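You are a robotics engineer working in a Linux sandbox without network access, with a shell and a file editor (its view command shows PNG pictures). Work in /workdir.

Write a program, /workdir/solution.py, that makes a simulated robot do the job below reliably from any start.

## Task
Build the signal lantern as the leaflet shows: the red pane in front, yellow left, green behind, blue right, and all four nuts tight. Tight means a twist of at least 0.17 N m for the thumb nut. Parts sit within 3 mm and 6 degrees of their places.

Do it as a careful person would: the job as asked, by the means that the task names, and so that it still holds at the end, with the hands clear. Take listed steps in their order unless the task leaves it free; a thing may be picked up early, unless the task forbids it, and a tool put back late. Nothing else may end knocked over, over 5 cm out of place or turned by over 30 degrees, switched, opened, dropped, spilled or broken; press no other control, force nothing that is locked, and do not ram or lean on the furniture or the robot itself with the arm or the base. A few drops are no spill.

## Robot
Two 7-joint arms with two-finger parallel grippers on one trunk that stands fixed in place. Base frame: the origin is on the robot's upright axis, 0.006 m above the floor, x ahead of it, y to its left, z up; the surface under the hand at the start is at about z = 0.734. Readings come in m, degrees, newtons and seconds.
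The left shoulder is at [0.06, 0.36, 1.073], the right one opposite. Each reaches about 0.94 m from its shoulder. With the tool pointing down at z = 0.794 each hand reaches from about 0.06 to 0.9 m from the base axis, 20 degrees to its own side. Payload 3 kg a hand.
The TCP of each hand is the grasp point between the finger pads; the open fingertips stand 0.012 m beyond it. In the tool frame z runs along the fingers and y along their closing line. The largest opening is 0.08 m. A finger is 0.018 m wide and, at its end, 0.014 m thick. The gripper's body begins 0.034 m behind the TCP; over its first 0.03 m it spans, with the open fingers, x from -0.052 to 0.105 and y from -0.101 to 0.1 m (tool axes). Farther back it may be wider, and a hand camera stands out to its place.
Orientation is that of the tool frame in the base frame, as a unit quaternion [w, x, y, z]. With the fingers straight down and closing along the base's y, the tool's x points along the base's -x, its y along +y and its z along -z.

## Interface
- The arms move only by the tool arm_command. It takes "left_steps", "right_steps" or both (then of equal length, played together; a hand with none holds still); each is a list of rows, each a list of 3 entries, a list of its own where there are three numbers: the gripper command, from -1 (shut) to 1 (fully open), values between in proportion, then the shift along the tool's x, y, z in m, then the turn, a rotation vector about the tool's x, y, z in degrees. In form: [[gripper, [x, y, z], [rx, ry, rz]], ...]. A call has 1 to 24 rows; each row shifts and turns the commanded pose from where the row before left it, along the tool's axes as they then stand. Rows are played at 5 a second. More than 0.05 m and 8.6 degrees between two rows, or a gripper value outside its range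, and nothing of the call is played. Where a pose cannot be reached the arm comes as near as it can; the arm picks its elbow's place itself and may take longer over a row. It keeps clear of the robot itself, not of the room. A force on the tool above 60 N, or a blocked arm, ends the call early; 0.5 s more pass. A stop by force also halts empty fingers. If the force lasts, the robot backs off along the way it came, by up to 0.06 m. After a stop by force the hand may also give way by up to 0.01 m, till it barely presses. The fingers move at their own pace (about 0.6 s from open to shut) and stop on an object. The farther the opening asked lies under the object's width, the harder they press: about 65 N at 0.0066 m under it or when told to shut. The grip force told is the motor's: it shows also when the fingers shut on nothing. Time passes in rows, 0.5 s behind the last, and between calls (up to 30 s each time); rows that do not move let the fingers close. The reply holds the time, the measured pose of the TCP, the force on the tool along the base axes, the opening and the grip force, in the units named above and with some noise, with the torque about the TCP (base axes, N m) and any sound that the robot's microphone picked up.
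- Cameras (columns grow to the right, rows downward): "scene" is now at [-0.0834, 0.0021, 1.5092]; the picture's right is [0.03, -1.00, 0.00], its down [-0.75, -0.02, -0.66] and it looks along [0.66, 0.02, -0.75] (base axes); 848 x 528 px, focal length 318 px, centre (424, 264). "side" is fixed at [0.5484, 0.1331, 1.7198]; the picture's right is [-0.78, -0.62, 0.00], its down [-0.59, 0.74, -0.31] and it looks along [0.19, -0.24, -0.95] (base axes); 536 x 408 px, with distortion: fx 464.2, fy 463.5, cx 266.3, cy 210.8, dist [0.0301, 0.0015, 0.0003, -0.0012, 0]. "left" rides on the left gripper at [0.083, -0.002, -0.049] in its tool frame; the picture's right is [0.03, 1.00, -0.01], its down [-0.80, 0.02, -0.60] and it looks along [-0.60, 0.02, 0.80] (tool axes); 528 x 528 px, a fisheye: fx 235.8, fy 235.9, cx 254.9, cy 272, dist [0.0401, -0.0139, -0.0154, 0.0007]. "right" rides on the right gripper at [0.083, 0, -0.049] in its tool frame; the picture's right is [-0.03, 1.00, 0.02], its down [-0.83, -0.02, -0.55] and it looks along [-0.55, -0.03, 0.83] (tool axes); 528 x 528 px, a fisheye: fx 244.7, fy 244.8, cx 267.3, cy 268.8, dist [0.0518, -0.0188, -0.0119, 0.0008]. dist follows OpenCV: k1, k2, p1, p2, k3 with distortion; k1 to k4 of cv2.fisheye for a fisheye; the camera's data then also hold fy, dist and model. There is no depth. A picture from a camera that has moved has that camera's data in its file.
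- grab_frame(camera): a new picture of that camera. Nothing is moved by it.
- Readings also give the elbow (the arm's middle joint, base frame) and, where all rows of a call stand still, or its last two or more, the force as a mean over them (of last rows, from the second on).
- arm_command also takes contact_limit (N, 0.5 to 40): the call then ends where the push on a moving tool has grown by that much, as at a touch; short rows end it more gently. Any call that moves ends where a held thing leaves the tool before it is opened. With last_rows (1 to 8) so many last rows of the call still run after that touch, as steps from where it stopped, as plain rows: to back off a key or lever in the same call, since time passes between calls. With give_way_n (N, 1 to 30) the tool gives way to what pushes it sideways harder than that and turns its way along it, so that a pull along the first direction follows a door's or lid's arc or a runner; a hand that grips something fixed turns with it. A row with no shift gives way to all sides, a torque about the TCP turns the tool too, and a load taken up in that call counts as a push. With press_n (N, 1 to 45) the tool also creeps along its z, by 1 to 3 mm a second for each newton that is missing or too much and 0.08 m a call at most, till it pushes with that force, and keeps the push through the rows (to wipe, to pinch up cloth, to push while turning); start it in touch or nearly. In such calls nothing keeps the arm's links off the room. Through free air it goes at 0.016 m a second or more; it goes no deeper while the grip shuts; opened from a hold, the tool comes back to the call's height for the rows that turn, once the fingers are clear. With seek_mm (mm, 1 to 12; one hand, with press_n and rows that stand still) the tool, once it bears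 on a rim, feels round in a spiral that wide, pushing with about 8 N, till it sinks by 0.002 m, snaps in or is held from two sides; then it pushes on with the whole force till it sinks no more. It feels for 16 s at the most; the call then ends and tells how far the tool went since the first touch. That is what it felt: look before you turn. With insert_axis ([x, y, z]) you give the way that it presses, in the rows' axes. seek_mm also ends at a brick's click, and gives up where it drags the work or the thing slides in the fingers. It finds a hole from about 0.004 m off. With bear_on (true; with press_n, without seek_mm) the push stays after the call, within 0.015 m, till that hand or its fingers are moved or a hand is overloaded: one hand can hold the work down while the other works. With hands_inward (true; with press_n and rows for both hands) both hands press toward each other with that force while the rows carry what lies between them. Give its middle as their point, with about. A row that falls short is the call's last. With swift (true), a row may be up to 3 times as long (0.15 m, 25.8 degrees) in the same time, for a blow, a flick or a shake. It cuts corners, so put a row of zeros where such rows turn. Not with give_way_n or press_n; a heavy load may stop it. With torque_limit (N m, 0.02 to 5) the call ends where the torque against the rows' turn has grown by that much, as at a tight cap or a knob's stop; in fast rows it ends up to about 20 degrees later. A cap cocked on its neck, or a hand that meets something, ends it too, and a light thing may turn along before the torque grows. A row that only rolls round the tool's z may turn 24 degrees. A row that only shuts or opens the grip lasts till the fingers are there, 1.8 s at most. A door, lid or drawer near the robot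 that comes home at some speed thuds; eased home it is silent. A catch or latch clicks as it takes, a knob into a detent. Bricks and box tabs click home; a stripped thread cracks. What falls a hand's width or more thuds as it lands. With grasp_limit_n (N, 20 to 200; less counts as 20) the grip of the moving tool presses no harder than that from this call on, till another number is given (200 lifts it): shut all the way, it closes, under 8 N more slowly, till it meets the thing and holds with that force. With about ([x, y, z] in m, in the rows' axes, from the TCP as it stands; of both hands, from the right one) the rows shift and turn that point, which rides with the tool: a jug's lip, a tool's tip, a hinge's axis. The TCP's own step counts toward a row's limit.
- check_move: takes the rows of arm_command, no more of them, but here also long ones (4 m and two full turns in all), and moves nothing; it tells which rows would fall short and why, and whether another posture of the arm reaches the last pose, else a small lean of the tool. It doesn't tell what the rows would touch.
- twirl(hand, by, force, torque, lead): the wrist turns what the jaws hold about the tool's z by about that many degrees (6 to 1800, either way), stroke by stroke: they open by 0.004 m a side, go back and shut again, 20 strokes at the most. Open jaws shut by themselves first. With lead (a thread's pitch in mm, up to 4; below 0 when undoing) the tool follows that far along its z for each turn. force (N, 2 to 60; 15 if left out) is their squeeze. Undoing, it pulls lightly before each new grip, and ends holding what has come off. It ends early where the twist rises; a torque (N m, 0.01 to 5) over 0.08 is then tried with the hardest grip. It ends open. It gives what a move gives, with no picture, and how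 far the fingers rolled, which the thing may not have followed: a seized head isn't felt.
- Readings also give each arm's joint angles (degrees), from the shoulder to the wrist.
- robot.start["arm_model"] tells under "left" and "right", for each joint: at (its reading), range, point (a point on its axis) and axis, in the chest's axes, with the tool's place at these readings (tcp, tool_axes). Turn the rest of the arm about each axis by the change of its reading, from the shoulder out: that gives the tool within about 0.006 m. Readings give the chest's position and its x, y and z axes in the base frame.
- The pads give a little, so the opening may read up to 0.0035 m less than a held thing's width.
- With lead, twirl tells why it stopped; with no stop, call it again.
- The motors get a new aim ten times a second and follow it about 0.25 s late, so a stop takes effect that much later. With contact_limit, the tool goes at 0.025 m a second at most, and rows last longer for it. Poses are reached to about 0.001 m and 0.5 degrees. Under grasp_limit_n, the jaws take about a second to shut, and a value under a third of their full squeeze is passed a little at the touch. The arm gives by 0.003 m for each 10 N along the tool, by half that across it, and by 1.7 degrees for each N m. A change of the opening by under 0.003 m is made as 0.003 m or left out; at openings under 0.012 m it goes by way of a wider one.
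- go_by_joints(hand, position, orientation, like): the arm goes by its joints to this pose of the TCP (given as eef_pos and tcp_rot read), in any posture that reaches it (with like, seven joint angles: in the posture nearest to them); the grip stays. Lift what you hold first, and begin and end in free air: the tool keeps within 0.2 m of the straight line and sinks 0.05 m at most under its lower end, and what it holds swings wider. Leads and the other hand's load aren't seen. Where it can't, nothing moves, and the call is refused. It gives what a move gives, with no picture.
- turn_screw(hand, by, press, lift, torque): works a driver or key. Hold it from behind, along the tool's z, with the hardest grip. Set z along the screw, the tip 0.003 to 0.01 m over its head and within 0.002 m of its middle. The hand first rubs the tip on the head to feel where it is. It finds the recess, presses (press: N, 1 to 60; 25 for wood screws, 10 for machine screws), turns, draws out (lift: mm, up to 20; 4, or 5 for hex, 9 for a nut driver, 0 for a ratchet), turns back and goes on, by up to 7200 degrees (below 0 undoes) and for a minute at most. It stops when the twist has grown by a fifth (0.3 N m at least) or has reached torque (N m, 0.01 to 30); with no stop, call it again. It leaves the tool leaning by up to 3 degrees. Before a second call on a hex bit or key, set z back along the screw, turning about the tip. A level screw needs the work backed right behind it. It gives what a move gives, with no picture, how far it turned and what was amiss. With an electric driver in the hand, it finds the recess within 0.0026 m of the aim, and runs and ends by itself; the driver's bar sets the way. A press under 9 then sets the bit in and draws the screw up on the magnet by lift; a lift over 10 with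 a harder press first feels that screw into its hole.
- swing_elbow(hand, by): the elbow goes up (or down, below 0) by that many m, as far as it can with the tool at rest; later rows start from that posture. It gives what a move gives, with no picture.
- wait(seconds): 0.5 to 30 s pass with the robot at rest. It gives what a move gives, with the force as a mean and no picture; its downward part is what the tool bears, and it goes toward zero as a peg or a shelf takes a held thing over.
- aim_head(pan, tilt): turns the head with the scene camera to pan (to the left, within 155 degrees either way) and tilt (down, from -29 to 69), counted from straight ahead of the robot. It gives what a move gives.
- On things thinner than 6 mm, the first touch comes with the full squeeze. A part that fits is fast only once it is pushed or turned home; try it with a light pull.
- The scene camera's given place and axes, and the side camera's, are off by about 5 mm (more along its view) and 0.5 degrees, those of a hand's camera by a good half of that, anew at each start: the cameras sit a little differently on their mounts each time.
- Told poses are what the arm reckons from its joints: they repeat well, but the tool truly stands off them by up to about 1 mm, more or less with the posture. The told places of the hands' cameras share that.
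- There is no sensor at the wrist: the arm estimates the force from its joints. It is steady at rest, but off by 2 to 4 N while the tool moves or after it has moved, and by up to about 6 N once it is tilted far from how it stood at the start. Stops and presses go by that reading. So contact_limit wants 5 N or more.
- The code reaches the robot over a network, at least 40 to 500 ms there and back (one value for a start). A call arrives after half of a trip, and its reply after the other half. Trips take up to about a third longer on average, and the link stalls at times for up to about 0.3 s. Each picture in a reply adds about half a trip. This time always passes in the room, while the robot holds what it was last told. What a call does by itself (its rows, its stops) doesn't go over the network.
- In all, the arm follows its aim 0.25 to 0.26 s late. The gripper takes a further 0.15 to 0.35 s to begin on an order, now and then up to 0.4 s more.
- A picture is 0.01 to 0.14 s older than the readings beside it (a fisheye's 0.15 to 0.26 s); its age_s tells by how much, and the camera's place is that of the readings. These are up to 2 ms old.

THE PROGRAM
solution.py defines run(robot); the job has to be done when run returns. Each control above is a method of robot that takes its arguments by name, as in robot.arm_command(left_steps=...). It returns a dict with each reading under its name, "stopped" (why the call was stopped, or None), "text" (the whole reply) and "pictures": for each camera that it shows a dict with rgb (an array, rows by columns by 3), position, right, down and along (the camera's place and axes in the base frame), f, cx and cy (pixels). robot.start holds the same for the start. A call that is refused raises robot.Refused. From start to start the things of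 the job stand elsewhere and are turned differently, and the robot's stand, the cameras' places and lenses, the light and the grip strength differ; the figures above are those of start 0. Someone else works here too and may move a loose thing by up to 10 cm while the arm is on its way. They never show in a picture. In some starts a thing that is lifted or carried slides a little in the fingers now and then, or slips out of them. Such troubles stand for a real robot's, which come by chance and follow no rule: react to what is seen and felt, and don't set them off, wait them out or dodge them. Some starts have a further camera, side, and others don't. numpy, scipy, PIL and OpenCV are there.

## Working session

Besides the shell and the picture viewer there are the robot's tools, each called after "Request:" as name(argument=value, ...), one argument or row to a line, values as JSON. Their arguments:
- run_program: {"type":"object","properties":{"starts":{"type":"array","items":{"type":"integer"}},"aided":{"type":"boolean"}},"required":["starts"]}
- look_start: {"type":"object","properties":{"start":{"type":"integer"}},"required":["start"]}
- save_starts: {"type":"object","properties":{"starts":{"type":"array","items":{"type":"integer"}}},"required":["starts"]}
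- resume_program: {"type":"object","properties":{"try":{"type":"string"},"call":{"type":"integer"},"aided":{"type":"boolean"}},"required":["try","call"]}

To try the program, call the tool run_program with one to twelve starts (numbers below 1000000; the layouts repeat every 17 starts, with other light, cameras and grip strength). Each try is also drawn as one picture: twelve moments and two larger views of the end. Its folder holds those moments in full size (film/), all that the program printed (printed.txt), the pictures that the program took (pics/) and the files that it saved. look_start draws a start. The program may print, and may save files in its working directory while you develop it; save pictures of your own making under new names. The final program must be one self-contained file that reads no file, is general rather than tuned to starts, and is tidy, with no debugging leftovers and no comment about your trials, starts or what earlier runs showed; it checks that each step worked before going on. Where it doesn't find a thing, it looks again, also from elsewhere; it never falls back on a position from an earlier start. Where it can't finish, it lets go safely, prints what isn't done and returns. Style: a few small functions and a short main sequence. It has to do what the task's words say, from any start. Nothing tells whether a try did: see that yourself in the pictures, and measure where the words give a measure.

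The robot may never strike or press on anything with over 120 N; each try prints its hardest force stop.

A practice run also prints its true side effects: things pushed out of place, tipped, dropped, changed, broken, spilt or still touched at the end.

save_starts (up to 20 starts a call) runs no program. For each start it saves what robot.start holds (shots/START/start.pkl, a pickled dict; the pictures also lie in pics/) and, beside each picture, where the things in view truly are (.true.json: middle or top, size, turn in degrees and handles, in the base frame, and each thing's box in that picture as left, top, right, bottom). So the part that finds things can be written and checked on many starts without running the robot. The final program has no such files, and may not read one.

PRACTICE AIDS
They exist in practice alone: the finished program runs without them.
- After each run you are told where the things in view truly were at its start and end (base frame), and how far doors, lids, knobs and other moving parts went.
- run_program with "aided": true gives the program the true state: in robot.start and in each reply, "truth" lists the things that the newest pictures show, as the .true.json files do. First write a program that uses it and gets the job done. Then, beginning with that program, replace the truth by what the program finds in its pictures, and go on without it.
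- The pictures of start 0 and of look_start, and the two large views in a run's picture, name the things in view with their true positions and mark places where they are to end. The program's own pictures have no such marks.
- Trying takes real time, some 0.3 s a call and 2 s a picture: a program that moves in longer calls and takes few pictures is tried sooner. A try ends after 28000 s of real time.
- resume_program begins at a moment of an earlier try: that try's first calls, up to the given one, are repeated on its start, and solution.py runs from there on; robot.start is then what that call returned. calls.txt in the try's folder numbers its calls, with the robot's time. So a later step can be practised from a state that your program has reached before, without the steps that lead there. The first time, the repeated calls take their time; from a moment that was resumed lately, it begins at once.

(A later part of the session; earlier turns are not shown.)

```bash
cd /workdir && cat src/40_hand.py src/50_bench.py
```

```text
# ---------------------------------------------------------------- the hands

STILL = [0.0, 0.0, 0.0]
CRUISE = 245  # a height of the TCP, in model mm, at which a carried part clears everything


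def gripper_shape(opening, camera=None):
    """The gripper in mm in the tool's frame; with the camera's place also the camera and the wrist."""
    shape = Shape().box(0, 0, 21, 103, -100, -33)
    for side in (-1, 1):
        shape.box(0, side * (opening / 2 + 7), 9.5, 7.5, -9, 12)
        shape.box(0, side * (opening / 2 + 14), 10.5, 7, -20, -5)
        shape.box(0, side * (opening / 2 + 19), 11, 8, -35, -18)
    if camera is not None:
        shape.box(camera[0] + 6, camera[1], 21, 17, camera[2] - 32, camera[2] + 8)
        shape.box(50, 0, 30, 12, -100, -65).box(-36, 0, 16, 22, -90, -42)
        shape.drum(0, 0, 34, -106, -70).drum(0, 0, 60, -250, -106)
    return shape


class Hand:
    """One arm with its gripper and camera. held is the part in it, posed in the tool's frame."""

    def __init__(self, robot, side):
        self.robot, self.side = robot, side
        self.sign = 1 if side == "left" else -1
        self.shoulder = np.add(robot.start["chest position"], robot.start["arm_model"][side]["point"][0])
        self.read(robot.start)
        self.aim, self.width = self.pose, 0.08
        self.camera_error, self.held = Pose(), None
        self.camera = self.pose.inner(robot.start["pictures"][side]["position"])

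    def read(self, reply, rested=False):
        w, x, y, z = reply[self.side + "_tcp_rot"]
        self.pose = Pose(Rotation.from_quat([x, y, z, w]).as_matrix(), reply[self.side + "_eef_pos"])
        self.twist = reply[self.side + "_ft_torque"][2]
        self.opening = reply[self.side + "_opening"]
        self.stopped = "out of reach" if "out of reach" in reply.get("text", "") else reply.get("stopped")
        self.rested = rested

    def look(self):
        if not self.rested:
            self.read(self.robot.wait(seconds=0.5), rested=True)
        view = View(self.robot.grab_frame(camera=self.side)["pictures"][self.side])
        view.screens.append(Thing("hand", gripper_shape(self.opening / MM), self.pose))
        return view.corrected(self.camera_error)

    def body(self, pose, opening):
        return Thing("hand", gripper_shape(opening / MM, self.camera / MM), pose)

    def load(self):
        """The held part where it now is."""
        return self.held.at(self.pose @ self.held.pose)

    def heading(self, pose):
        """The tool's yaw, counted so that it lies nearest to the middle of the last joint's range."""
        middle = np.degrees(np.arctan2(*(pose.p - self.shoulder)[1::-1])) - self.sign * 45
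        R = pose.R
        offset = wrap(np.degrees(np.arctan2(-R[0, 1] - R[1, 0], R[1, 1] - R[0, 0])) - middle)
        return middle + offset, offset

    def spare(self, pose):
        """How much farther the arm could stretch at that pose."""
        wrist = pose.p - 0.207 * pose.R[:, 2] - self.shoulder
        along = wrist @ pose.R[:, 2]
        return 0.719 - np.hypot(norm(wrist - along * pose.R[:, 2]) - 0.088, along)

    def reaches(self, pose, spare=0.005):
        return self.spare(pose) > spare and abs(self.heading(pose)[1]) < 140

    def within_reach(self, pose, spare=0.005):
        """The pose, drawn toward the shoulder as far as needed."""
        while self.spare(pose) < spare:
            pose = pose.moved(0.002 * unit((self.shoulder - pose.p) * (1, 1, 0.05)))
        return pose

    def rows_to(self, target, speed):
        """Rows along a straight line, turning the way round that the last joint allows."""
        start = self.aim
        yaw = self.heading(target)[0] - self.heading(start)[0]
        rest = turn_of((about_z(yaw) @ start.R).T @ target.R)
        count = int(max(norm(target.p - start.p) / (speed / 5), (abs(yaw) + norm(rest)) / 8.4)) + 1
        spare = min(self.spare(start), self.spare(target), 0.02) - 0.5 * MM
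        rows = []
        for part in np.arange(1, count + 1) / count:
            pose = Pose(about_z(yaw * part) @ start.R @ turn(rest * part), start.p + part * (target.p - start.p))
            pose = self.within_reach(pose, spare)
            step = self.aim.inverse() @ pose
            rows.append([self.width / 0.04 - 1, step.p.tolist(), turn_of(step.R).tolist()])
            self.aim = pose
        return rows

    def rolls(self, degrees, step):
        """Rows that only turn the tool about its z."""
        count = int(abs(degrees) / step - 1e-6) + 1
        self.aim = self.aim @ Pose(about_z(degrees))
        return [[self.width / 0.04 - 1, STILL, [0.0, 0.0, float(degrees / count)]]] * count

    def play(self, rows, **options):
        """Plays the rows and tells whether all of them ran."""
        for first in range(0, len(rows), 24):
            self.read(self.robot.arm_command(**{self.side + "_steps": rows[first:first + 24]}, **options))
            if self.stopped:
                self.aim = self.pose
                return False
        return True

    def pause(self, count=2):
        return [[self.width / 0.04 - 1, STILL, STILL]] * count

    def go(self, *targets, speed=0.22):
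        """Moves through free air."""
        if norm(self.aim.p - self.pose.p) > 2 * MM or norm(turn_of(self.aim.R.T @ self.pose.R)) > 1:
            self.aim = self.pose
        rows = [row for target in targets for row in self.rows_to(target, speed)]
        if not self.play(rows + self.pause(1)):
            raise Trouble(f"the {self.side} hand was stopped: {self.stopped}")

    def feel(self, target, speed, limit=7):
        """Moves until the push grows by limit; tells whether it got all the way."""
        return self.play(self.rows_to(target, speed), contact_limit=limit)

    def travel(self, target, height):
        """Up to the height, across, and down to the target."""
        ends = [self.within_reach(pose.raised(max(height - pose.p[2], 0))) for pose in (self.aim, target)]
        self.go(*ends, target)

    def settle(self, target, within=0.25 * MM):
        """Comes to rest close to the target; the joints stick, so each correction takes a new run-up."""
        aim = target
        for _ in range(7):
            self.go(aim.moved((-2.5 * MM, self.sign * 2.5 * MM, 3 * MM)), aim)
            miss, skew = target.p - self.pose.p, turn_of(target.R @ self.pose.R.T)
            if norm(miss[:2]) < within and abs(miss[2]) < 0.8 * MM and norm(skew) < 0.3:
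                break
            aim = aim.moved(0.8 * miss, 0.7 * skew)

    def jaws(self, width, **options):
        self.width = float(np.clip(width, 0, 0.08))
        self.play(self.pause(2), **options)


# ---------------------------------------------------------------- the bench

class Bench:
    """The two hands and what is known of the things on the table."""

    def __init__(self, robot):
        self.hands = [Hand(robot, "left"), Hand(robot, "right")]
        self.level, self.size = 0.74, MM  # first guesses; calibrate measures both
        self.base = self.rim = None
        self.loose, self.fixed = [], []
        self.fitted, self.tight = [], []  # parts posed in the base's frame, and the tight nuts among them

    def lantern(self):
        if self.base is None:
            return []
        return [self.base] + [part.at(self.base.pose @ part.pose) for part in self.fitted]

    def things(self, but=None):
        return [thing for thing in self.lantern() + self.loose + self.fixed if thing is not but]

    def model(self, name):
        kind = KINDS[name]
        return Thing(name, kind.shape, Pose(None, (0, 0, self.level + kind.floor * self.size)), self.size)

    def free_places(self, name):
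        """The places on the base that still lack such a part."""
        places = [Pose(about_z(yaw), np.array(place) * self.size) for *place, yaw in KINDS[name].places]
        taken = [part.pose.p for part in self.fitted if part.name == name]
        return [place for place in places if all(norm(place.p - p) > 0.02 for p in taken)]

    def goals(self, name):
        return [self.base.pose @ place for place in self.free_places(name)]

    def slack_nuts(self):
        return [part for part in self.fitted if part.name == "nut" and part not in self.tight]

    def missing(self, name):
        """How many of those things should lie about but are not known."""
        known = [thing.name for thing in self.loose + [hand.held for hand in self.hands if hand.held]]
        return (len(self.free_places(name)) if KINDS[name].places else 1) - known.count(name)

    def replace(self, old, new):
        self.loose = [thing for thing in self.loose if thing is not old]
        if (old or new).name == "base":
            self.base = new
        elif new:
            self.loose.insert(0, new)

    def room(self, points, others):
        """How far each point on the table is from its rim and from the other things."""
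        inside = -(points[:, :2] @ self.rim[:, :2].T + self.rim[:, 2]).max(1)
        return np.min([inside, *(thing.distance(points + 5 * MM * UP) for thing in others)], axis=0)

    def other(self, hand):
        return self.hands[hand is self.hands[0]]

    def stand_by(self, hand, busy=()):
        """Takes an idle hand to where it watches the lantern, or farther off if a busy place is near."""
        pose = Pose(pointing_down(-hand.sign * 45), (0.45, hand.sign * 0.62, self.level + 0.3))
        if self.base and not hand.held and all(hand.sign * (p[1] - self.base.pose.p[1]) < 0.085 for p in busy):
            pose = Pose(pointing_down(-hand.sign * 80, 35), self.base.pose.p + (-0.05, hand.sign * 0.27, 0.24))
        if norm(hand.pose.p - pose.p) > 0.02 or norm(turn_of(hand.pose.R.T @ pose.R)) > 5:
            hand.travel(pose, self.level + CRUISE * self.size)

    def bring(self, hand, pose):
        """Takes one hand to the pose, with the other out of the way."""
        self.stand_by(self.other(hand), (hand.pose.p, pose.p))
        hand.travel(hand.within_reach(pose), self.level + CRUISE * self.size)

    def look(self, hand):
        view, other = hand.look(), self.other(hand)
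        view.screens.append(other.body(other.pose, other.opening))
        view.balance(self.level)
        return view

    def look_at(self, hand, point, yaw, pitch, slant, height):
        """A picture of the point, seen at slant degrees from the vertical, with the TCP at the height."""
        axes = pointing_down(yaw, pitch)
        camera = axes @ hand.camera
        back = (self.level + height + camera[2] - point[2]) * np.tan(np.radians(slant))
        place = point - about_z(yaw)[:, 0] * back - camera
        self.bring(hand, hand.within_reach(Pose(axes, (*place[:2], self.level + height)), 0.02))
        return self.look(hand)

    def overview(self, hand, attempt=0):
        """Pictures of that hand's half of the table; each attempt takes them from elsewhere."""
        shift, yaw = ((0, 0), (0.13, 40), (-0.1, -25))[attempt % 3]
        return [self.look_at(hand, np.array([x + shift, hand.sign * y, self.level]), -hand.sign * yaw, -12, 0, 0.3)
                for x, y in ((0.61, 0.12), (0.56, 0.31))]

    def find(self, model, views, count=1, others=None, area=AREA, tile=0.03):
        """Up to count things like the model which the pictures show and which are not among the others."""
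        kind = KINDS[model.name]
        others = self.things() if others is None else others
        solid = [other for other in others if not (kind.floor and "rack" in other.name)]
        likely = search(model, views, others, *area, kind.repeat, tile)[:4 + 3 * count]
        found = []
        for score, thing in sorted((rated(thing, shown, others) for _, thing, shown in likely), key=lambda r: -r[0]):
            middle = thing.point(kind.core.mean(0))[None]
            if all(other.distance(middle)[0] > 6 * MM for other in solid + found):
                DBG('cand', model.name, round(score, 2), thing.pose.p, round(yaw_of(thing.pose.R)), TRUTH(thing), level=2 if len(found) <= count and score > .5 else 9)
                if score > 0.6:
                    found.append(faced(thing, views)[0] if kind.mark else thing)
        return found[:count]

    def find_base(self, views):
        """Each picture is fitted alone, as the table's height and the kit's size are not yet known."""
        fits = [refine(thing, [view], (), (6, 6, 12, 0, 0, 5))
                for view in views for _, thing, _ in search(self.model("base"), [view], (), *AREA, 90)[:5]]
        base, score = max(fits, key=LAST, default=(None, 0))
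        if score < 0.65:
            raise Trouble("the base is not to be seen")
        return base

    def calibrate(self, first, views):
        """Measures the cameras' seats, the table's height and the kit's size on the base."""
        def unpack(x):
            base = Thing("base", first.shape, first.pose.moved(x[:3] * MM, x[3] * UP), first.size * (1 + x[4]))
            return base, {hand: Pose(turn(x[k + 3:k + 6]), x[k:k + 3] * MM) for hand, k in zip(self.hands, (5, 11))}

        def sightings(x):
            base, errors = unpack(x)
            return [(view.corrected(errors[hand]), base, ()) for hand in self.hands for view in views[hand]]

        base, x = first, None
        for hand in (None, *self.hands[::-1]):
            for yaw, pitch, slant in ((-30, 12, 40), (45, -22, 12), (90, 12, 40), (150, -5, 28)) if hand else ():
                views[hand].append(self.look_at(hand, base.point(50 * UP), -hand.sign * yaw, pitch, slant, 0.18))
            x, edges = fit(sightings, [8, 8, 15, 5, 0.05] + [2, 2, 3, 0.3, 0.3, 0.3] * 2, (10, 7, 5, 3, 2, 1.5, 1.5), x)
            base, errors = unpack(x)
            self.level, self.size = base.pose.p[2], base.size
        base, lead = faced(base, [view for view, _, _ in sightings(x)])
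        DBG('calib', x, base.pose.p * 1000, self.size * 127000, [round(agreement([e]), 2) for e in edges], lead, TRUTH(base))
        if agreement(edges) < 0.68 or lead < 0.2:
            raise Trouble("the pictures of the base do not agree")
        self.base = base
        for hand, error in errors.items():
            hand.camera_error = error

    def note_parts(self, views):
        for name in KINDS:
            if name != "base" and self.missing(name) > 0:
                self.loose += self.find(self.model(name), views, self.missing(name))
        if self.missing("nut") > 0 and not self.free_places("roof"):
            nut = self.model("nut")
            self.loose += self.find(nut.at(nut.pose.raised(ROOF_TOP * self.size)), views,
                                    area=self.base.pose.p[:2] + [[-0.09], [0.09]])

    def survey(self, attempt):
        wide = {hand: self.overview(hand, attempt) for hand in self.hands}
        self.calibrate(self.find_base([views[0] for views in wide.values()]), {hand: wide[hand][:1] for hand in wide})
        views = [view.corrected(hand.camera_error) for hand in wide for view in wide[hand]]
        self.fixed, self.rim = [find_leaflet(views, self.level)], find_rim(views, self.level)
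        self.note_parts(views)
```

```bash
cd /workdir && cat src/60_grips.py src/70_handling.py
```

```text
# ---------------------------------------------------------------- choosing a grip

@dataclasses.dataclass
class Plan:
    """A way to take a part: stance is its pose in the grip against its pose at rest, grip the tool's against that."""

    effort: float = np.inf
    part: Thing = None
    hand: Hand = None
    stance: Pose = None
    grip: Pose = None

    def __lt__(self, other):
        return self.effort < other.effort


def twins(pose, step):
    """The pose turned about its z in steps; a step of 0 stands for any turn."""
    return [pose @ Pose(about_z(yaw)) for yaw in range(0, 360, step or 15)]


def open_width(part, room):
    return KINDS[part.name].width * part.size + 2 * room


def finger_room(part):
    """The room that each finger leaves beside a part that is about to be taken."""
    return (8 + 2.5 * KINDS[part.name].play) * MM


def grips(part, slant):
    """(cost, lean of the part, tool pose in the part's frame) for the ways to hold it, the plainest first."""
    kind = KINDS[part.name]
    yaws = range(0, kind.same, kind.repeat) if kind.same else (0,)
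    options = itertools.product(yaws, range(-slant, slant + 1, 8), range(-kind.play, kind.play + 1, 3), kind.sides)
    return sorted([(abs(pitch) / 10 + abs(lean) / 2 + abs(x) / 12, Pose(turn((lean, 0, 0))),
                    Pose(pointing_down(yaw, pitch), np.array([x, 0, kind.hold]) * part.size))
                   for yaw, pitch, lean, x in options], key=FIRST)


def strain(hand, tool, rise):
    """How awkward that pose of the tool is for the arm; infinite if it cannot get there from rise above."""
    if not hand.reaches(tool) or not hand.reaches(tool.raised(rise)):
        return np.inf
    return (hand.heading(tool)[1] / 120) ** 2 + max(0, 0.03 - hand.spare(tool)) / 0.015


def crowding(bench, body, others):
    """How close the gripper comes to the other things; infinite if it is blocked."""
    if body.point(body.shape.frame)[:, 2].min() < bench.level:
        return np.inf
    gap = body.gap([thing for thing in others if thing.distance(body.pose.p[None])[0] < 0.17])
    return max(0, 0.012 - gap) / 0.003 if gap > 2 * MM else np.inf


def easiest(bench, hand, part, grip, poses, room, rise):
    """(effort, pose) for that pose of the part, or twin of it, in which it is held most easily by the grip."""
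    options = [(strain(hand, twin @ grip, rise), twin) for pose in poses for twin in twins(pose, KINDS[part.name].same)]
    body, others = hand.body(Pose(), open_width(part, room)), bench.things(but=part)
    best = (np.inf, None)
    for cost, pose in sorted(options, key=FIRST):
        if cost < best[0]:
            best = min(best, (cost + crowding(bench, body.at(pose @ grip), others), pose), key=FIRST)
    return best


def easiest_goal(bench, hand, part, grip, goals):
    return easiest(bench, hand, part, grip, goals, 4 * MM, (KINDS[part.name].entry + 25) * part.size)


def plan_grip(bench, part, goals, slant):
    """The easiest way to take the part to one of the goals."""
    best = Plan()
    for (cost, lean, grip), hand in itertools.product(grips(part, slant), bench.hands):
        if cost < best.effort - 0.3:
            taking, twin = easiest(bench, hand, part, lean @ grip, [part.pose], finger_room(part), 0.03)
            if cost + taking < best.effort - 0.3:
                placing, _ = easiest_goal(bench, hand, part, grip, goals)
                best = min(best, Plan(cost + taking + placing, part, hand, part.pose.inverse() @ twin @ lean, grip))
    return best


def free_spots(bench):
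    """A roomy spot on the table for each hand."""
    spots = grid((0.42, -0.42), (0.7, 0.43), 0.02, bench.level).reshape(-1, 3)
    room = np.minimum(bench.room(spots, bench.things()), 0.13)
    return [Pose(None, spots[np.argmax(room - 0.1 * norm(spots[:, :2] - (0.55, 0.2 * hand.sign)))])
            for hand in bench.hands]


def room_for_base(bench, spots):
    """The room that the base would have round it at each of the spots."""
    base = bench.base
    plate = base.point(grid((-PLATE, -PLATE), (PLATE + 1, PLATE + 1), PLATE / 3, 0).reshape(-1, 3)) - base.pose.p
    points = spots[..., None, :] + plate
    return bench.room(points.reshape(-1, 3), bench.things(but=base)).reshape(points.shape[:-1]).min(-1)


def building_site(bench):
    """Where both hands can work on the base, with room round it; its own place if that will do."""
    spots = np.concatenate([[bench.base.pose.p], grid((0.44, -0.2), (0.72, 0.21), 0.01, bench.level).reshape(-1, 3)])
    room, way = room_for_base(bench, spots), norm(spots - spots[0])
    spare = np.array([min(hand.spare(Pose(pointing_down(0), p + 0.24 * UP)) for hand in bench.hands) for p in spots])
    cramped, stretched = np.maximum(0.07 - room, 0) / 0.03, np.maximum(0.11 - spare, 0) / 0.015
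    return spots[np.argmin(cramped ** 2 + stretched ** 2 + way / 0.2 + (way > 0) + 100 * (room < 0.012))]


# ---------------------------------------------------------------- taking and setting down

def spot(bench, part, views, others, radius=0.02):
    """The part where the pictures show it now, within radius of where it was last seen; else None."""
    score, seen = rated(part, views, others)
    DBG('spot', part.name, score, (seen.pose.p - part.pose.p) * 1000, TRUTH(seen))
    if score > 0.8:
        return seen
    model = part.at(Pose(part.pose.R, part.pose.p * UP))
    for near in bench.find(model, views, 1, others, part.pose.p[:2] + [[-radius], [radius]], radius / 3):
        alike = twins(near.pose, KINDS[part.name].repeat)
        return part.at(min(alike, key=lambda pose: norm(turn_of(pose.R.T @ part.pose.R))))
    return None


def find_lantern(bench, views):
    """Finds the lantern again by its roof or, while that is not on, by its base."""
    top = next((part for part in bench.lantern() if part.name == "roof"), bench.base)
    seen = spot(bench, top, views, [thing for thing in bench.things() if thing.name != top.name], 0.12)
    if seen:
        turned, lead = faced(seen, views)
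        seen = turned if top is bench.base and lead > 0.5 else seen
        bench.base = bench.base.at(seen.pose @ top.pose.inverse() @ bench.base.pose)


def grips_it(hand, part):
    width = open_width(part, 0)
    return 0.8 * width - 1.5 * MM < hand.opening < width + 4 * MM


def check_hold(hand):
    part = hand.held
    if not grips_it(hand, part):
        hand.held = None
        raise Trouble(f"the {part.name} is not in the {hand.side} hand")


def take(bench, plan):
    """Grips the part and lifts it a little. If it is seen to have shifted, only notes that."""
    part, hand, grip = plan.part, plan.hand, plan.stance @ plan.grip
    DBG('take', part.name, hand.side, round(hand.heading(part.pose @ grip)[1]), 180 - tilt_of(grip.R), hand.spare(part.pose @ grip), 'lean', tilt_of(plan.stance.R), plan.grip.p[0])
    over = (part.pose @ grip).raised(0.055)
    if part.name in PANES:  # from straight above only its edge would show
        over = max((over @ Pose(None, (0, y, 0)) for y in (-0.035, 0.035)), key=hand.spare)
    hand.width = 0.08
    bench.bring(hand, over)
    seen = spot(bench, part, [bench.look(hand)], bench.things(but=part))
    if seen is None:
        raise Trouble(f"the {part.name} is no longer where it was")
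    bench.replace(part, seen)
    if norm(seen.pose.p - part.pose.p) > 6 * MM or norm(turn_of(seen.pose.R.T @ part.pose.R)) > 10:
        return
    hand.jaws(open_width(part, finger_room(part)))
    hand.go(hand.within_reach((seen.pose @ grip).raised(0.05)))
    hand.settle((seen.pose @ grip).raised(0.027), 0.5 * MM)
    if not hand.feel(hand.aim.raised(-0.027), 0.025, 8):
        raise Trouble(f"the fingers met something beside the {part.name}")
    hand.jaws(0, grasp_limit_n=200 if part.name == "base" else 40)
    hand.play(hand.pause(3))
    hand.held = part.at(plan.grip.inverse())
    check_hold(hand)
    bench.replace(seen, None)
    hand.feel(hand.aim.raised(0.028), 0.025, 40)
    check_hold(hand)


def release(hand, part):
    hand.jaws(open_width(part, 4 * MM))
    hand.held = None
    if not hand.feel(hand.aim.raised(0.025), 0.025, 10):
        raise Trouble(f"the fingers do not come off the {part.name}")
    hand.go(hand.within_reach(hand.aim.raised(0.03)), speed=0.1)


def choose_goal(bench, hand, goals):
    cost, goal = easiest_goal(bench, hand, hand.held, hand.held.pose.inverse(), goals)
    if cost == np.inf:
        raise Trouble(f"the {hand.held.name} cannot be placed as it sits in the hand")
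    return goal


def set_down(bench, hand, goals):
    """Stands the held part on the table at the easiest of the goals."""
    part, goal = hand.held, choose_goal(bench, hand, goals)
    tool = goal @ part.pose.inverse()
    bench.bring(hand, tool.raised(0.06))
    check_hold(hand)
    limit = 17 if part.name == "base" else 6
    if hand.feel(tool.raised(0.008), 0.025, limit + 2):
        hand.feel(tool.raised(-0.008), 0.008, limit)
    check_hold(hand)
    DBG('set down', part.name, (hand.pose.p - tool.p) * 1000)
    if hand.pose.p[2] - tool.p[2] > 0.01:
        raise Trouble(f"something is in the way under the {part.name}")
    bench.replace(None, part.at(goal))
    release(hand, part)


def draw_near(bench):
    """Hooks shut fingers into the ring of a base that stands far off and draws it nearer, if there is a way."""
    base, others = bench.base, bench.things(but=bench.base)
    hooks = [base.pose @ Pose(pointing_down(yaw, pitch, lean), (PLATE_TOP * base.size + 17 * MM) * UP)
             for yaw in QUARTERS for pitch in (0, -6, 6) for lean in (-15, 15)]
    cost, hand, hook = min(((strain(hand, hook, 0.03) + crowding(bench, hand.body(hook, 0), others), hand, hook)
                            for hook in hooks for hand in bench.hands), key=FIRST)
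    shifts = np.array([np.outer(np.arange(1, 9) * 0.01, about_z(yaw)[:, 0]) for yaw in range(110, 251, 10)])
    shifts = shifts[np.minimum.accumulate(room_for_base(bench, base.pose.p + shifts), axis=1) > 0.015]
    if cost == np.inf or not len(shifts):
        return False
    shift = max(shifts, key=lambda shift: min(hand.spare(hook.moved(shift)), 0.075) - 0.1 * norm(shift))
    DBG('draw', hand.side, cost, hand.spare(hook), shift)
    hand.width = 0
    bench.bring(hand, hook.raised(0.1))
    if hand.feel(hook, 0.025, 8):
        hand.feel(hook.moved(shift), 0.02, 35)
    hand.feel(hand.aim.moved(-6 * MM * unit(shift)), 0.02, 35)
    hand.feel(hand.aim.raised(0.06), 0.025, 15)
    hand.width = 0.08
    return True


def make_room(bench):
    """Moves the base to where both hands can work on it, unless it stands there already."""
    for attempt in range(5):
        goals = [Pose(bench.base.pose.R, building_site(bench))]
        DBG('site', goals[0].p, bench.base.pose.p)
        if norm(goals[0].p - bench.base.pose.p) < 0.015:
            return
        plan = plan_grip(bench, bench.base, goals, KINDS["base"].slant)
        drawn = plan.effort > 2.5 + 10 * attempt and draw_near(bench)
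        if plan.hand and not drawn:
            take(bench, plan)
            if plan.hand.held:
                set_down(bench, plan.hand, goals)
        hand = min(bench.hands, key=lambda hand: norm(hand.pose.p - bench.base.pose.p))
        find_lantern(bench, [bench.look_at(hand, bench.base.point(50 * UP), 0, 0, 30, 0.2)])
    raise Trouble("the base cannot be moved to where it can be worked on")


def fetch(bench, name):
    """The hand that has taken such a part. If no grip suits both ends, the part goes by way of a free spot."""
    def best_plan(goals, slant):
        plans = [plan_grip(bench, part, goals, slant) for part in bench.loose if part.name == name]
        DBG('plan', name, [round(plan.effort, 1) for plan in plans], slant)
        return min(plans, default=Plan())

    for _ in range(6):
        for hand in bench.hands:
            if hand.held:
                return hand
        direct = plan = best_plan(bench.goals(name), KINDS[name].slant)
        if direct.effort > 6 and name not in PANES:
            detour = best_plan(free_spots(bench), 48)
            plan = detour if detour.effort + 3 < direct.effort else direct
        if plan.hand is None:
            raise Trouble(f"no {name} is to be seen that a hand can get at")
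        take(bench, plan)
        if plan.hand.held and plan is not direct:
            set_down(bench, plan.hand, free_spots(bench))
    raise Trouble(f"no grip on the {name} suits its place")
```

```bash
cd /workdir && cat src/80_fitting.py src/90_main.py; cat mk.sh rs.sh; cat dev/dbg.py
```

```text
# ---------------------------------------------------------------- fitting a part

def seat(held, x):
    """The held part shifted and turned in the tool's frame."""
    return held.at(Pose(turn(x[3:6]), np.multiply(x[:3], MM)) @ held.pose)


def seat_spread(held):
    return (3, 0.5, 3, 0.4, 4, 0.4) if held.name in ("post", *PANES) else (3, 0.5, 3, 1, 4, 3)


def follow_slide(bench, hand, views):
    """Finds the held part again, which may have slid or swung between the pads."""
    held, others = hand.held, bench.things()

    def tried(start):
        slid = seat(held, start)
        x, edges = fit(lambda x: [(view, held.at(hand.pose @ seat(slid, x).pose), others) for view in views],
                       seat_spread(held), (6, 4, 2.5, 1.5))
        return agreement(edges) - 0.07 * any(start), seat(slid, x)

    options = [tried((x, 0, z, 0, pitch, 0)) for x in (0, -5, 5) for z in (0, 7) for pitch in (0, -7, 7, -14, 14)]
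    score, hand.held = max(options, key=FIRST)
    DBG('slide', options[0][0], score, (hand.held.point(KINDS[held.name].hold * UP) - held.point(KINDS[held.name].hold * UP)) * 1000, turn_of(hand.held.pose.R @ held.pose.R.T))


def sight(bench, hand):
    """Measures the lantern, and the held part against it, with the cameras of both hands."""
    own, second = bench.look(hand), bench.look(bench.other(hand))
    if hand.held:
        check_hold(hand)
        follow_slide(bench, hand, [own, second])
    held, base = hand.held, bench.base

    def sightings(x):
        bench.base = base.at(base.pose.moved(x[6:9] * MM, x[9] * UP))
        hand.held = held and seat(held, x)
        things = [*([hand.load()] if held else []), *bench.lantern()]
        return [(view, thing, [other for other in things + bench.loose if other is not thing])
                for thing in things for view in (own, second.shifted(x[10:] * MM))
                if thing is things[0] or thing.name in ("base", "post", "roof")]

    x, edges = fit(sightings, [*seat_spread(held or base), 2, 2, 0.5, 1.5, 1, 1, 1], (6, 4, 2.5, 1.5, 1.5))
    DBG('sight', x.round(2), round(agreement(edges[2 if held else 0:]), 2), [round(agreement([e]), 2) for e in edges])
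    DBG('     base', TRUTH(bench.base), '| held', held and TRUTH(hand.load()))
    if agreement(edges[2 if held else 0:]) < 0.45:
        bench.base = base
        raise Trouble("the lantern is no longer where it was")
    return [own, second.shifted(x[10:] * MM)]


def see_play(bench, views):
    """Measures how the posts and the roof sit within their play."""
    things = bench.things() + [hand.load() for hand in bench.hands if hand.held]
    for index, part in enumerate(things[1:1 + len(bench.fitted)]):
        if part.name in ("post", "roof"):
            others = [thing for thing in things if thing is not part]
            seen, score = refine(part, views, others, (0.15, 0.15, 0.1, 0, 0, 1.5), (4, 2.5, 1.5, 1.5))
            bench.fitted[index] = part.at(bench.base.pose.inverse() @ seen.pose)
            DBG('     play', part.name, round(score, 2), bench.fitted[index].pose.p / bench.size, wrap(yaw_of(bench.fitted[index].pose.R), 90))


def between_posts(bench, place):
    """A pane's place, lined up with the grooves of its two posts."""
    ends = []
    for end in place.outer(np.array([(-40, 0, 100), (40, 0, 100)]) * bench.size):
        post = min((part for part in bench.fitted if part.name == "post"), key=lambda part: norm(part.pose.p - end))
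        ends.append(min(post.point(circle(9, 101, 4)), key=lambda groove: norm(groove - end)))
    way, middle = ends[1] - ends[0], (ends[0] + ends[1]) / 2
    return Pose(about_z(np.degrees(np.arctan2(way[1], way[0]))), (*middle[:2], place.p[2]))


def lower(hand, home):
    """Lowers the hand by touch toward the height home: slowly where its part enters and where it lands."""
    kind = KINDS[hand.held.name]
    entered = max(kind.entry * hand.held.size - 5 * MM, 3 * MM)
    for height, speed, extra in ((entered, 0.005, 0), (3 * MM, 0.02, 3), (-kind.push * 0.6 * MM, 0.005, 0)):
        drop = hand.aim.p[2] - home - height
        if drop > 0.1 * MM and not hand.feel(hand.aim.raised(-drop), speed, kind.push + extra):
            break
    check_hold(hand)


def insert(bench, hand):
    """Lowers the held part into a free place of the lantern, and gives that place."""
    name = hand.held.name
    entry = KINDS[name].entry * bench.size
    place = bench.base.pose.inverse() @ choose_goal(bench, hand, bench.goals(name))

    def tool(height=0.0):
        exact = between_posts(bench, place) if name in PANES else place
        return (bench.base.pose @ exact @ hand.held.pose.inverse()).raised(height)

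    def is_home(attempt):
        DBG('home?', name, (hand.pose.p - tool().p) * 1000)
        return -3 * MM < hand.pose.p[2] - tool().p[2] < (1.5 + 0.2 * attempt) * MM

    bench.bring(hand, tool(entry + 0.025))
    bench.stand_by(bench.other(hand))
    sight(bench, hand)
    for attempt, (x, y) in enumerate([(0, 0), (0, 0), (MM, 0), (-MM, 0), (0, MM), (0, -MM)]):
        hand.go(tool(entry + 6 * MM), speed=0.05)
        views = sight(bench, hand)
        if name in PANES:
            see_play(bench, views)
        hand.settle(tool(entry + 2 * MM) @ Pose(None, (x, y, 0)))
        lower(hand, tool().p[2])
        if not is_home(attempt):
            sight(bench, hand)
        if not is_home(attempt):
            lower(hand, tool().p[2])
        if is_home(attempt):
            return place
        hand.feel(hand.aim.raised(tool(entry + 6 * MM).p[2] - hand.aim.p[2]), 0.02, 40)
    raise Trouble(f"the {name} does not go into its place")


def is_fitted(bench, part, views):
    """Whether the pictures show the part, which is posed in the base's frame."""
    others = [other.at(bench.base.pose @ other.pose) for other in bench.fitted if other is not part]
    score, seen = rated(part.at(bench.base.pose @ part.pose), views, [bench.base, *others, *bench.loose])
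    DBG('fitted?', part.name, score, (seen.pose.p - bench.base.pose.outer(part.pose.p)) * 1000, [0], TRUTH(seen))
    return score > 0.4


def fit_part(bench, name):
    hand = fetch(bench, name)
    place = insert(bench, hand)
    bench.fitted.append(hand.held.at(place))
    release(hand, hand.held)
    hand.width = 0.08
    hand.go(hand.within_reach(hand.aim.raised(max(bench.level + 0.16 - hand.aim.p[2], 0.01))), speed=0.1)
    views = sight(bench, hand)
    if not is_fitted(bench, bench.fitted[-1], views):
        raise Trouble(f"the {name} is not seen in its place")
    see_play(bench, views)


# ---------------------------------------------------------------- tightening a nut

def nut_grip(bench, nut, angle):
    """The tool's pose on a fitted nut, turned by angle from where its back is toward the chimney."""
    stud = bench.base.pose.outer(nut.point(KINDS["nut"].hold * UP))
    x, y, _ = bench.base.pose.p - stud
    return Pose(pointing_down(np.degrees(np.arctan2(y, x)) + angle), stud)


def reach_nut(bench, nut):
    """Sets the open jaws of a hand round the nut. Gives the hand, and the angles between which it can turn."""
    angles = {hand: [angle for angle in range(54, -55, -6) if hand.reaches(nut_grip(bench, nut, angle))]
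              for hand in bench.hands}
    hand = max(angles, key=lambda hand: len(angles[hand]) - abs(hand.heading(nut_grip(bench, nut, 0))[1]) / 200)
    if len(angles[hand]) < 10:
        raise Trouble("no hand can turn the nut")
    first, last = angles[hand][0], angles[hand][-1]
    DBG('tighten', hand.side, first, last, hand.heading(nut_grip(bench, nut, 0))[1])
    hand.width = 0.08
    bench.bring(hand, nut_grip(bench, nut, first).raised(0.04))
    bench.stand_by(bench.other(hand))
    sight(bench, hand)
    hand.width = open_width(nut, 6 * MM)
    hand.go(nut_grip(bench, nut, first).raised(0.015), speed=0.05)
    if not hand.feel(nut_grip(bench, nut, first), 0.02, 8):
        raise Trouble("the fingers met something beside the nut")
    return hand, first, last


def regrip(hand, nut, tool):
    """Lets go of the nut, turns back to the pose of the tool and grips it again."""
    hand.width = open_width(nut, 6 * MM)
    rows = hand.pause(1) + hand.rolls(turn_of(hand.aim.R.T @ tool.R)[2], 23) + hand.rows_to(tool, 0.02) + hand.pause(1)
    hand.width = 0
    if not hand.play(rows + hand.pause(2), grasp_limit_n=40) or not grips_it(hand, nut):
        raise Trouble("the nut is not on its stud")


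def nip_up(hand, nut):
    """Turns the nut on a little with the hardest grip, and gives the twist that it has borne.

    The arm's reading drifts with every move, so the twist is measured by how far it falls as the jaws open.
    """
    hand.jaws(0, grasp_limit_n=200)
    hand.play(hand.rolls(9, 3))
    loaded = hand.twist
    hand.jaws(open_width(nut, 4 * MM))
    DBG('twists', loaded - hand.twist, hand.twist)
    return loaded - hand.twist


def tighten(bench, nut):
    """Runs the nut down its stud stroke by stroke, and nips it up where it begins to resist."""
    hand, first, last = reach_nut(bench, nut)
    sweep, seated = first - last, ROOF_TOP * nut.size
    surplus = 0.0  # by how much the twists that were measured add up to more than is asked
    for turned in range(0, 4000, sweep):
        regrip(hand, nut, nut_grip(bench, nut, first))
        pace = 22 if nut.pose.p[2] > seated + 1.5 * MM else 12
        if hand.play(hand.rows_to(hand.aim.raised(-0.7 * MM), 0.02) + hand.rolls(sweep, pace), torque_limit=0.3):
            nut.pose = nut.pose.raised(max(-PITCH * sweep / 360, seated - nut.pose.p[2]))
            if turned < 2700:
                continue
        regrip(hand, nut, nut_grip(bench, nut, first))
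        for _ in range(6):
            surplus += max(nip_up(hand, nut) - 1.15 * TIGHT, 0)
            if surplus > 0.1:
                DBG('tight', turned)
                bench.tight.append(nut)
                release(hand, nut)
                hand.jaws(0.08)
                return find_lantern(bench, [bench.look(hand), bench.look(bench.other(hand))])
    raise Trouble("the nut does not get tight")


# ---------------------------------------------------------------- the job

def withdraw(bench):
    """Raises both hands; one that holds no part opens a little first."""
    for hand in bench.hands:
        if not hand.held:
            hand.jaws(hand.opening + 8 * MM)
        rise = bench.level + CRUISE * bench.size - hand.pose.p[2]
        if rise > 0.02:
            hand.aim = hand.pose
            hand.feel(hand.within_reach(hand.pose.raised(rise)), 0.025, 30)
        hand.width = 0 if hand.held else 0.08


def review_lantern(bench):
    """Checks whether the last part is really in its place, and whether the next has dropped into its own."""
    views = [bench.look_at(hand, bench.base.point(80 * UP), -hand.sign * yaw, 0, 35, 0.25)
             for hand in bench.hands[::-1] for yaw in (30, 120)]
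    find_lantern(bench, views)
    if bench.fitted and not is_fitted(bench, bench.fitted[-1], views):
        bench.fitted.pop()
    for name in ORDER[len(bench.fitted):][:1]:
        parts = [bench.model(name).at(place) for place in bench.free_places(name)]
        bench.fitted += [part for part in parts if bench.missing(name) > 0 and is_fitted(bench, part, views)][:1]


def look_again(bench, attempt):
    """Checks all that is known against new pictures, and searches for what is missing."""
    withdraw(bench)
    if bench.rim is not None:
        views = [view for hand in bench.hands for view in bench.overview(hand, attempt)]
        review_lantern(bench)
        seen = [rated(thing, nearest(views, thing.pose.p), bench.things(but=thing)) for thing in bench.loose]
        DBG('again', [(thing.name, round(float(score), 2)) for score, thing in seen].__repr__())
        bench.loose = [thing for score, thing in seen if score > 0.65]
        bench.note_parts(views)


def persist(bench, step, *arguments):
    """Does a step; where it goes wrong, looks again and starts it anew."""
    for attempt in itertools.count():
        try:
            if attempt:
                look_again(bench, attempt - 1)
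            return step(*arguments)
        except Trouble as trouble:
            DBG('TROUBLE', trouble)
            if attempt == 4:
                raise
            print(f"Trying again: {trouble}.")


def build_up_to(bench, count):
    """Sees to it that the first count parts of the leaflet are fitted, and that the nuts among them are tight."""
    while len(bench.fitted) < count or bench.slack_nuts():
        if bench.slack_nuts():
            tighten(bench, bench.slack_nuts()[0])
        else:
            fit_part(bench, ORDER[len(bench.fitted)])


def let_go(bench):
    """Sets down what is still held, and takes the hands away from the work."""
    withdraw(bench)
    for hand in bench.hands:
        if hand.held:
            set_down(bench, hand, free_spots(bench))
    for hand in bench.hands:
        bench.stand_by(hand, [hand.shoulder])


def run(robot):
    bench = Bench(robot)
    attempts = itertools.count()
    try:
        persist(bench, lambda: bench.survey(next(attempts)))
        persist(bench, make_room, bench)
        for count in range(1, len(ORDER) + 1):
            persist(bench, build_up_to, bench, count)
        print("The lantern is built and its nuts are tight.")
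    except (Trouble, robot.Refused) as trouble:
        print(f"Not done: {trouble}. Still to be fitted: {', '.join(ORDER[len(bench.fitted):]) or 'nothing'}.",
              f"Nuts that are not tight: {ORDER.count('nut') - len(bench.tight)}.")
    try:
        let_go(bench)
    except (Trouble, robot.Refused) as trouble:
        print(f"The hands are not clear: {trouble}.")


#!/bin/bash
# development build: sources plus logging
cd /workdir; cat src/[1-5]*.py dev/dbg.py src/[6-9]*.py $@ > solution.py; python3 -m py_compile solution.py && echo built
#!/bin/bash
cd /workdir; python3 dev/embed.py $1 $2 > /tmp/embed.py; ./mk.sh /tmp/embed.py $3
import pickle, time
np.set_printoptions(precision=3, suppress=True, linewidth=220)
_LOG = open('log.txt', 'w')
_STATE = {'n': 0, 'views': [], 'calls': 0, 'bench': None, 'robot': None, 'snaps': {}}
def DBG(*a, level=1):
    if level < 9:
        print('[%d]' % _STATE['calls'], *[round(float(v), 4) if isinstance(v, (float, np.floating)) else (np.array(v) if isinstance(v, list) else v) for v in a], file=_LOG, flush=True)
class _Spy:
    def __init__(s, robot): s._r = robot; s.start = robot.start; s.Refused = robot.Refused
    def __getattr__(s, name):
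        f = getattr(s._r, name)
        def call(**kw):
            _STATE['calls'] += 1
            r = f(**kw)
            if name == 'grab_frame':
                _STATE['pic'] = r
                _STATE['truth'] = (r.get('truth') or []) + (_STATE.get('truth', []) if _STATE.get('last') == _STATE['calls'] - 1 else []); _STATE['last'] = _STATE['calls']
            elif name != 'wait':
                side = kw.get('hand') or ('left' if 'left_steps' in kw else 'right')
                opts = {k: v for k, v in kw.items() if not k.endswith('steps')}
                extra = [l for l in r['text'].split('\n') if not l.startswith(('t:', 'left_', 'right_', 'chest', 'head pan', 'left joints', 'right joints'))]
                if opts or extra or r['stopped']:
                    DBG('   .', name, side, opts, 'p', np.array(r[side + '_eef_pos']) * 1000, 'F', r[side + '_ft_force'], 'T', r[side + '_ft_torque'], 'w', r[side + '_opening'], r[side + '_grip_force'], ' | '.join(extra).replace('the force on the tool changed by as much as was asked; the commanded pose now lies on the row\'s line, as far along as the tool got', 'TOUCH'))
            return r
        return call
_look = Hand.look
def _spy_look(self):
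    v = _look(self); r = _STATE['pic']; b = _STATE['bench']
    P = lambda p: (p.R, p.p)
    rec = dict(pic=r['pictures'][self.side], side=self.side, tool=P(self.pose), opening=self.opening, error=P(self.camera_error), truth=r.get('truth'),
               held=self.held and (self.held.name, P(self.held.pose)), call=_STATE['calls'])
    if b is not None:
        rec.update(level=b.level, size=b.size, base=b.base and P(b.base.pose), loose=[(t.name, P(t.pose)) for t in b.loose], fixed=[(P(t.pose), t.shape.boxes) for t in b.fixed], rim=b.rim,
                   fitted=[(t.name, P(t.pose)) for t in b.fitted], hands=[dict(error=P(h.camera_error), camera=h.camera, width=h.width, aim=P(h.aim), held=h.held and (h.held.name, P(h.held.pose))) for h in b.hands])
    rec['pic'] = {k: x for k, x in rec['pic'].items() if k != 'rgb'}
    rec['png'] = cv2.imencode('.png', r['pictures'][self.side]['rgb'])[1]
    pickle.dump(rec, open('v%04d.pkl' % _STATE['calls'], 'wb'))
    return v
Hand.look = _spy_look
_init = Bench.__init__
def _spy_init(self, robot):
    _init(self, robot if isinstance(robot, _Spy) else _Spy(robot)); _STATE['bench'] = self
Bench.__init__ = _spy_init
def TRUTH(thing):
    T = _STATE.get('truth') or []
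    c = thing.point((0, 0, {'base': 64, 'roof': 36.15, 'candle': 26.45, 'post': 50.5, 'nut': 7.15}.get(thing.name, 49.5)))
    T = sorted([t for t in T if thing.name in t['name'] and 'rack' not in t['name']], key=lambda t: norm(c - t['centre']))
    return 'vs truth %s yaw %.1f/%s tilt %.1f/%s' % (((c - T[0]['centre']) * 1000).round(1), yaw_of(thing.pose.R), T[0]['yaw'], tilt_of(thing.pose.R), T[0]['tilt']) if T else ''
```

```bash
cd /workdir && ls runs shots | head -80 && ls shots/3 shots/3/pics && python3 - <<'E'
import cv2, numpy as np, glob
ims=[cv2.imread(glob.glob(f'shots/{k}/pics/*scene.png')[0]) for k in (1,3,8,12)]
cv2.imwrite('pics/a.png', np.vstack([np.hstack(ims[:2]),np.hstack(ims[2:])]))
E
cat shots/3/pics/*scene.true.json | head -c 2500
```

```text
runs:
002_start13
003_start13
005_start9
006_start9
007_start102
007_start104
007_start105
007_start106
007_start107
007_start108
007_start110
007_start113
007_start114
007_start115
007_start116
007_start117
008_start9
009_start9
010_start13
010_start9
011_start9
012_start9
013_start9
014_start9
015_start9
016_start0
016_start1
016_start13
016_start5
017_start10
017_start12
017_start6
017_start7
018_start12
019_start14
019_start23
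019_start27
019_start7
020_start7
021_start7

shots:
0
1
10
11
12
13
14
15
16
17
18
19
2
20
21
22
23
24
25
26
27
28
29
3
30
31
32
33
34
35
36
4
5
6
7
8
9
shots/3:
pics
start.pkl

shots/3/pics:
000_left.json
000_left.png
000_left.true.json
000_right.json
000_right.png
000_right.true.json
000_scene.json
000_scene.png
000_scene.true.json
000_side.json
000_side.png
000_side.true.json
{"time_s": 0.0, "things": [{"name": "lantern base", "centre": [0.679, -0.026, 0.797], "size": [0.127, 0.127, 0.128], "yaw": 114.0, "tilt": 0, "foot_top_z": [0.732, 0.861], "box": [378, 208, 437, 280]}, {"name": "lantern candle", "centre": [0.523, -0.076, 0.759], "size": [0.039, 0.039, 0.053], "yaw": 94.0, "tilt": 0, "foot_top_z": [0.732, 0.785], "box": [422, 281, 437, 305]}, {"name": "corner post", "centre": [0.762, 0.244, 0.789], "size": [0.021, 0.021, 0.101], "yaw": 10.0, "tilt": 0, "foot_top_z": [0.738, 0.839], "box": [303, 213, 318, 242]}, {"name": "corner post", "centre": [0.772, 0.192, 0.789], "size": [0.021, 0.021, 0.101], "yaw": 102.0, "tilt": 0, "foot_top_z": [0.738, 0.839], "box": [322, 210, 336, 238]}, {"name": "corner post", "centre": [0.783, 0.14, 0.789], "size": [0.021, 0.021, 0.101], "yaw": 102.0, "tilt": 0, "foot_top_z": [0.738, 0.839], "box": [341, 206, 353, 235]}, {"name": "corner post", "centre": [0.793, 0.088, 0.789], "size": [0.021, 0.021, 0.101], "yaw": 102.0, "tilt": 0, "foot_top_z": [0.738, 0.839], "box": [359, 203, 371, 232]}, {"name": "blue pane", "centre": [0.78, -0.338, 0.788], "size": [0.081, 0.003, 0.099], "yaw": 84.0, "tilt": 0, "foot_top_z": [0.738, 0.838], "box": [493, 201, 524, 224]}, {"name": "red pane", "centre": [0.848, -0.232, 0.788], "size": [0.081, 0.003, 0.099], "yaw": -96.0, "tilt": 0, "foot_top_z": [0.738, 0.838], "box": [456, 189, 484, 211]}, {"name":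 "green pane", "centre": [0.791, -0.227, 0.788], "size": [0.081, 0.003, 0.099], "yaw": 84.0, "tilt": 0, "foot_top_z": [0.738, 0.838], "box": [457, 201, 486, 223]}, {"name": "yellow pane", "centre": [0.837, -0.344, 0.788], "size": [0.081, 0.003, 0.099], "yaw": -96.0, "tilt": 0, "foot_top_z": [0.738, 0.838], "box": [491, 190, 521, 212]}, {"name": "lantern roof", "centre": [0.584, -0.306, 0.769], "size": [0.127, 0.127, 0.072], "yaw": -67.0, "tilt": 0, "foot_top_z": [0.732, 0.805], "box": [478, 254, 543, 301]}, {"name": "thumb nut", "centre": [0.641, 0.123, 0.74], "size": [0.023, 0.022, 0.014], "yaw": -58.0, "tilt": 0, "foot_top_z": [0.732, 0.747], "box": [350, 265, 358, 273]}, {"name": "thumb nut", "centre": [0.696, 0.234, 0.74], "size": [0.023, 0.022, 0.014], "yaw": -151.0, "tilt": 0, "foot_top_z": [0.732, 0.747], "box": [311, 253, 319, 261]}, {"name": "thumb nut", "centre": [0.479, 0.132, 0.74], "size": [0.023, 0.022, 0.014], "yaw": 47.0, "tilt": 0, "foot_top_z": [0.732, 0.747], "box": [342, 312, 352, 322]}, {"name": "thumb nut", "centre": [0.563, 0.215, 0.74], "size"
```

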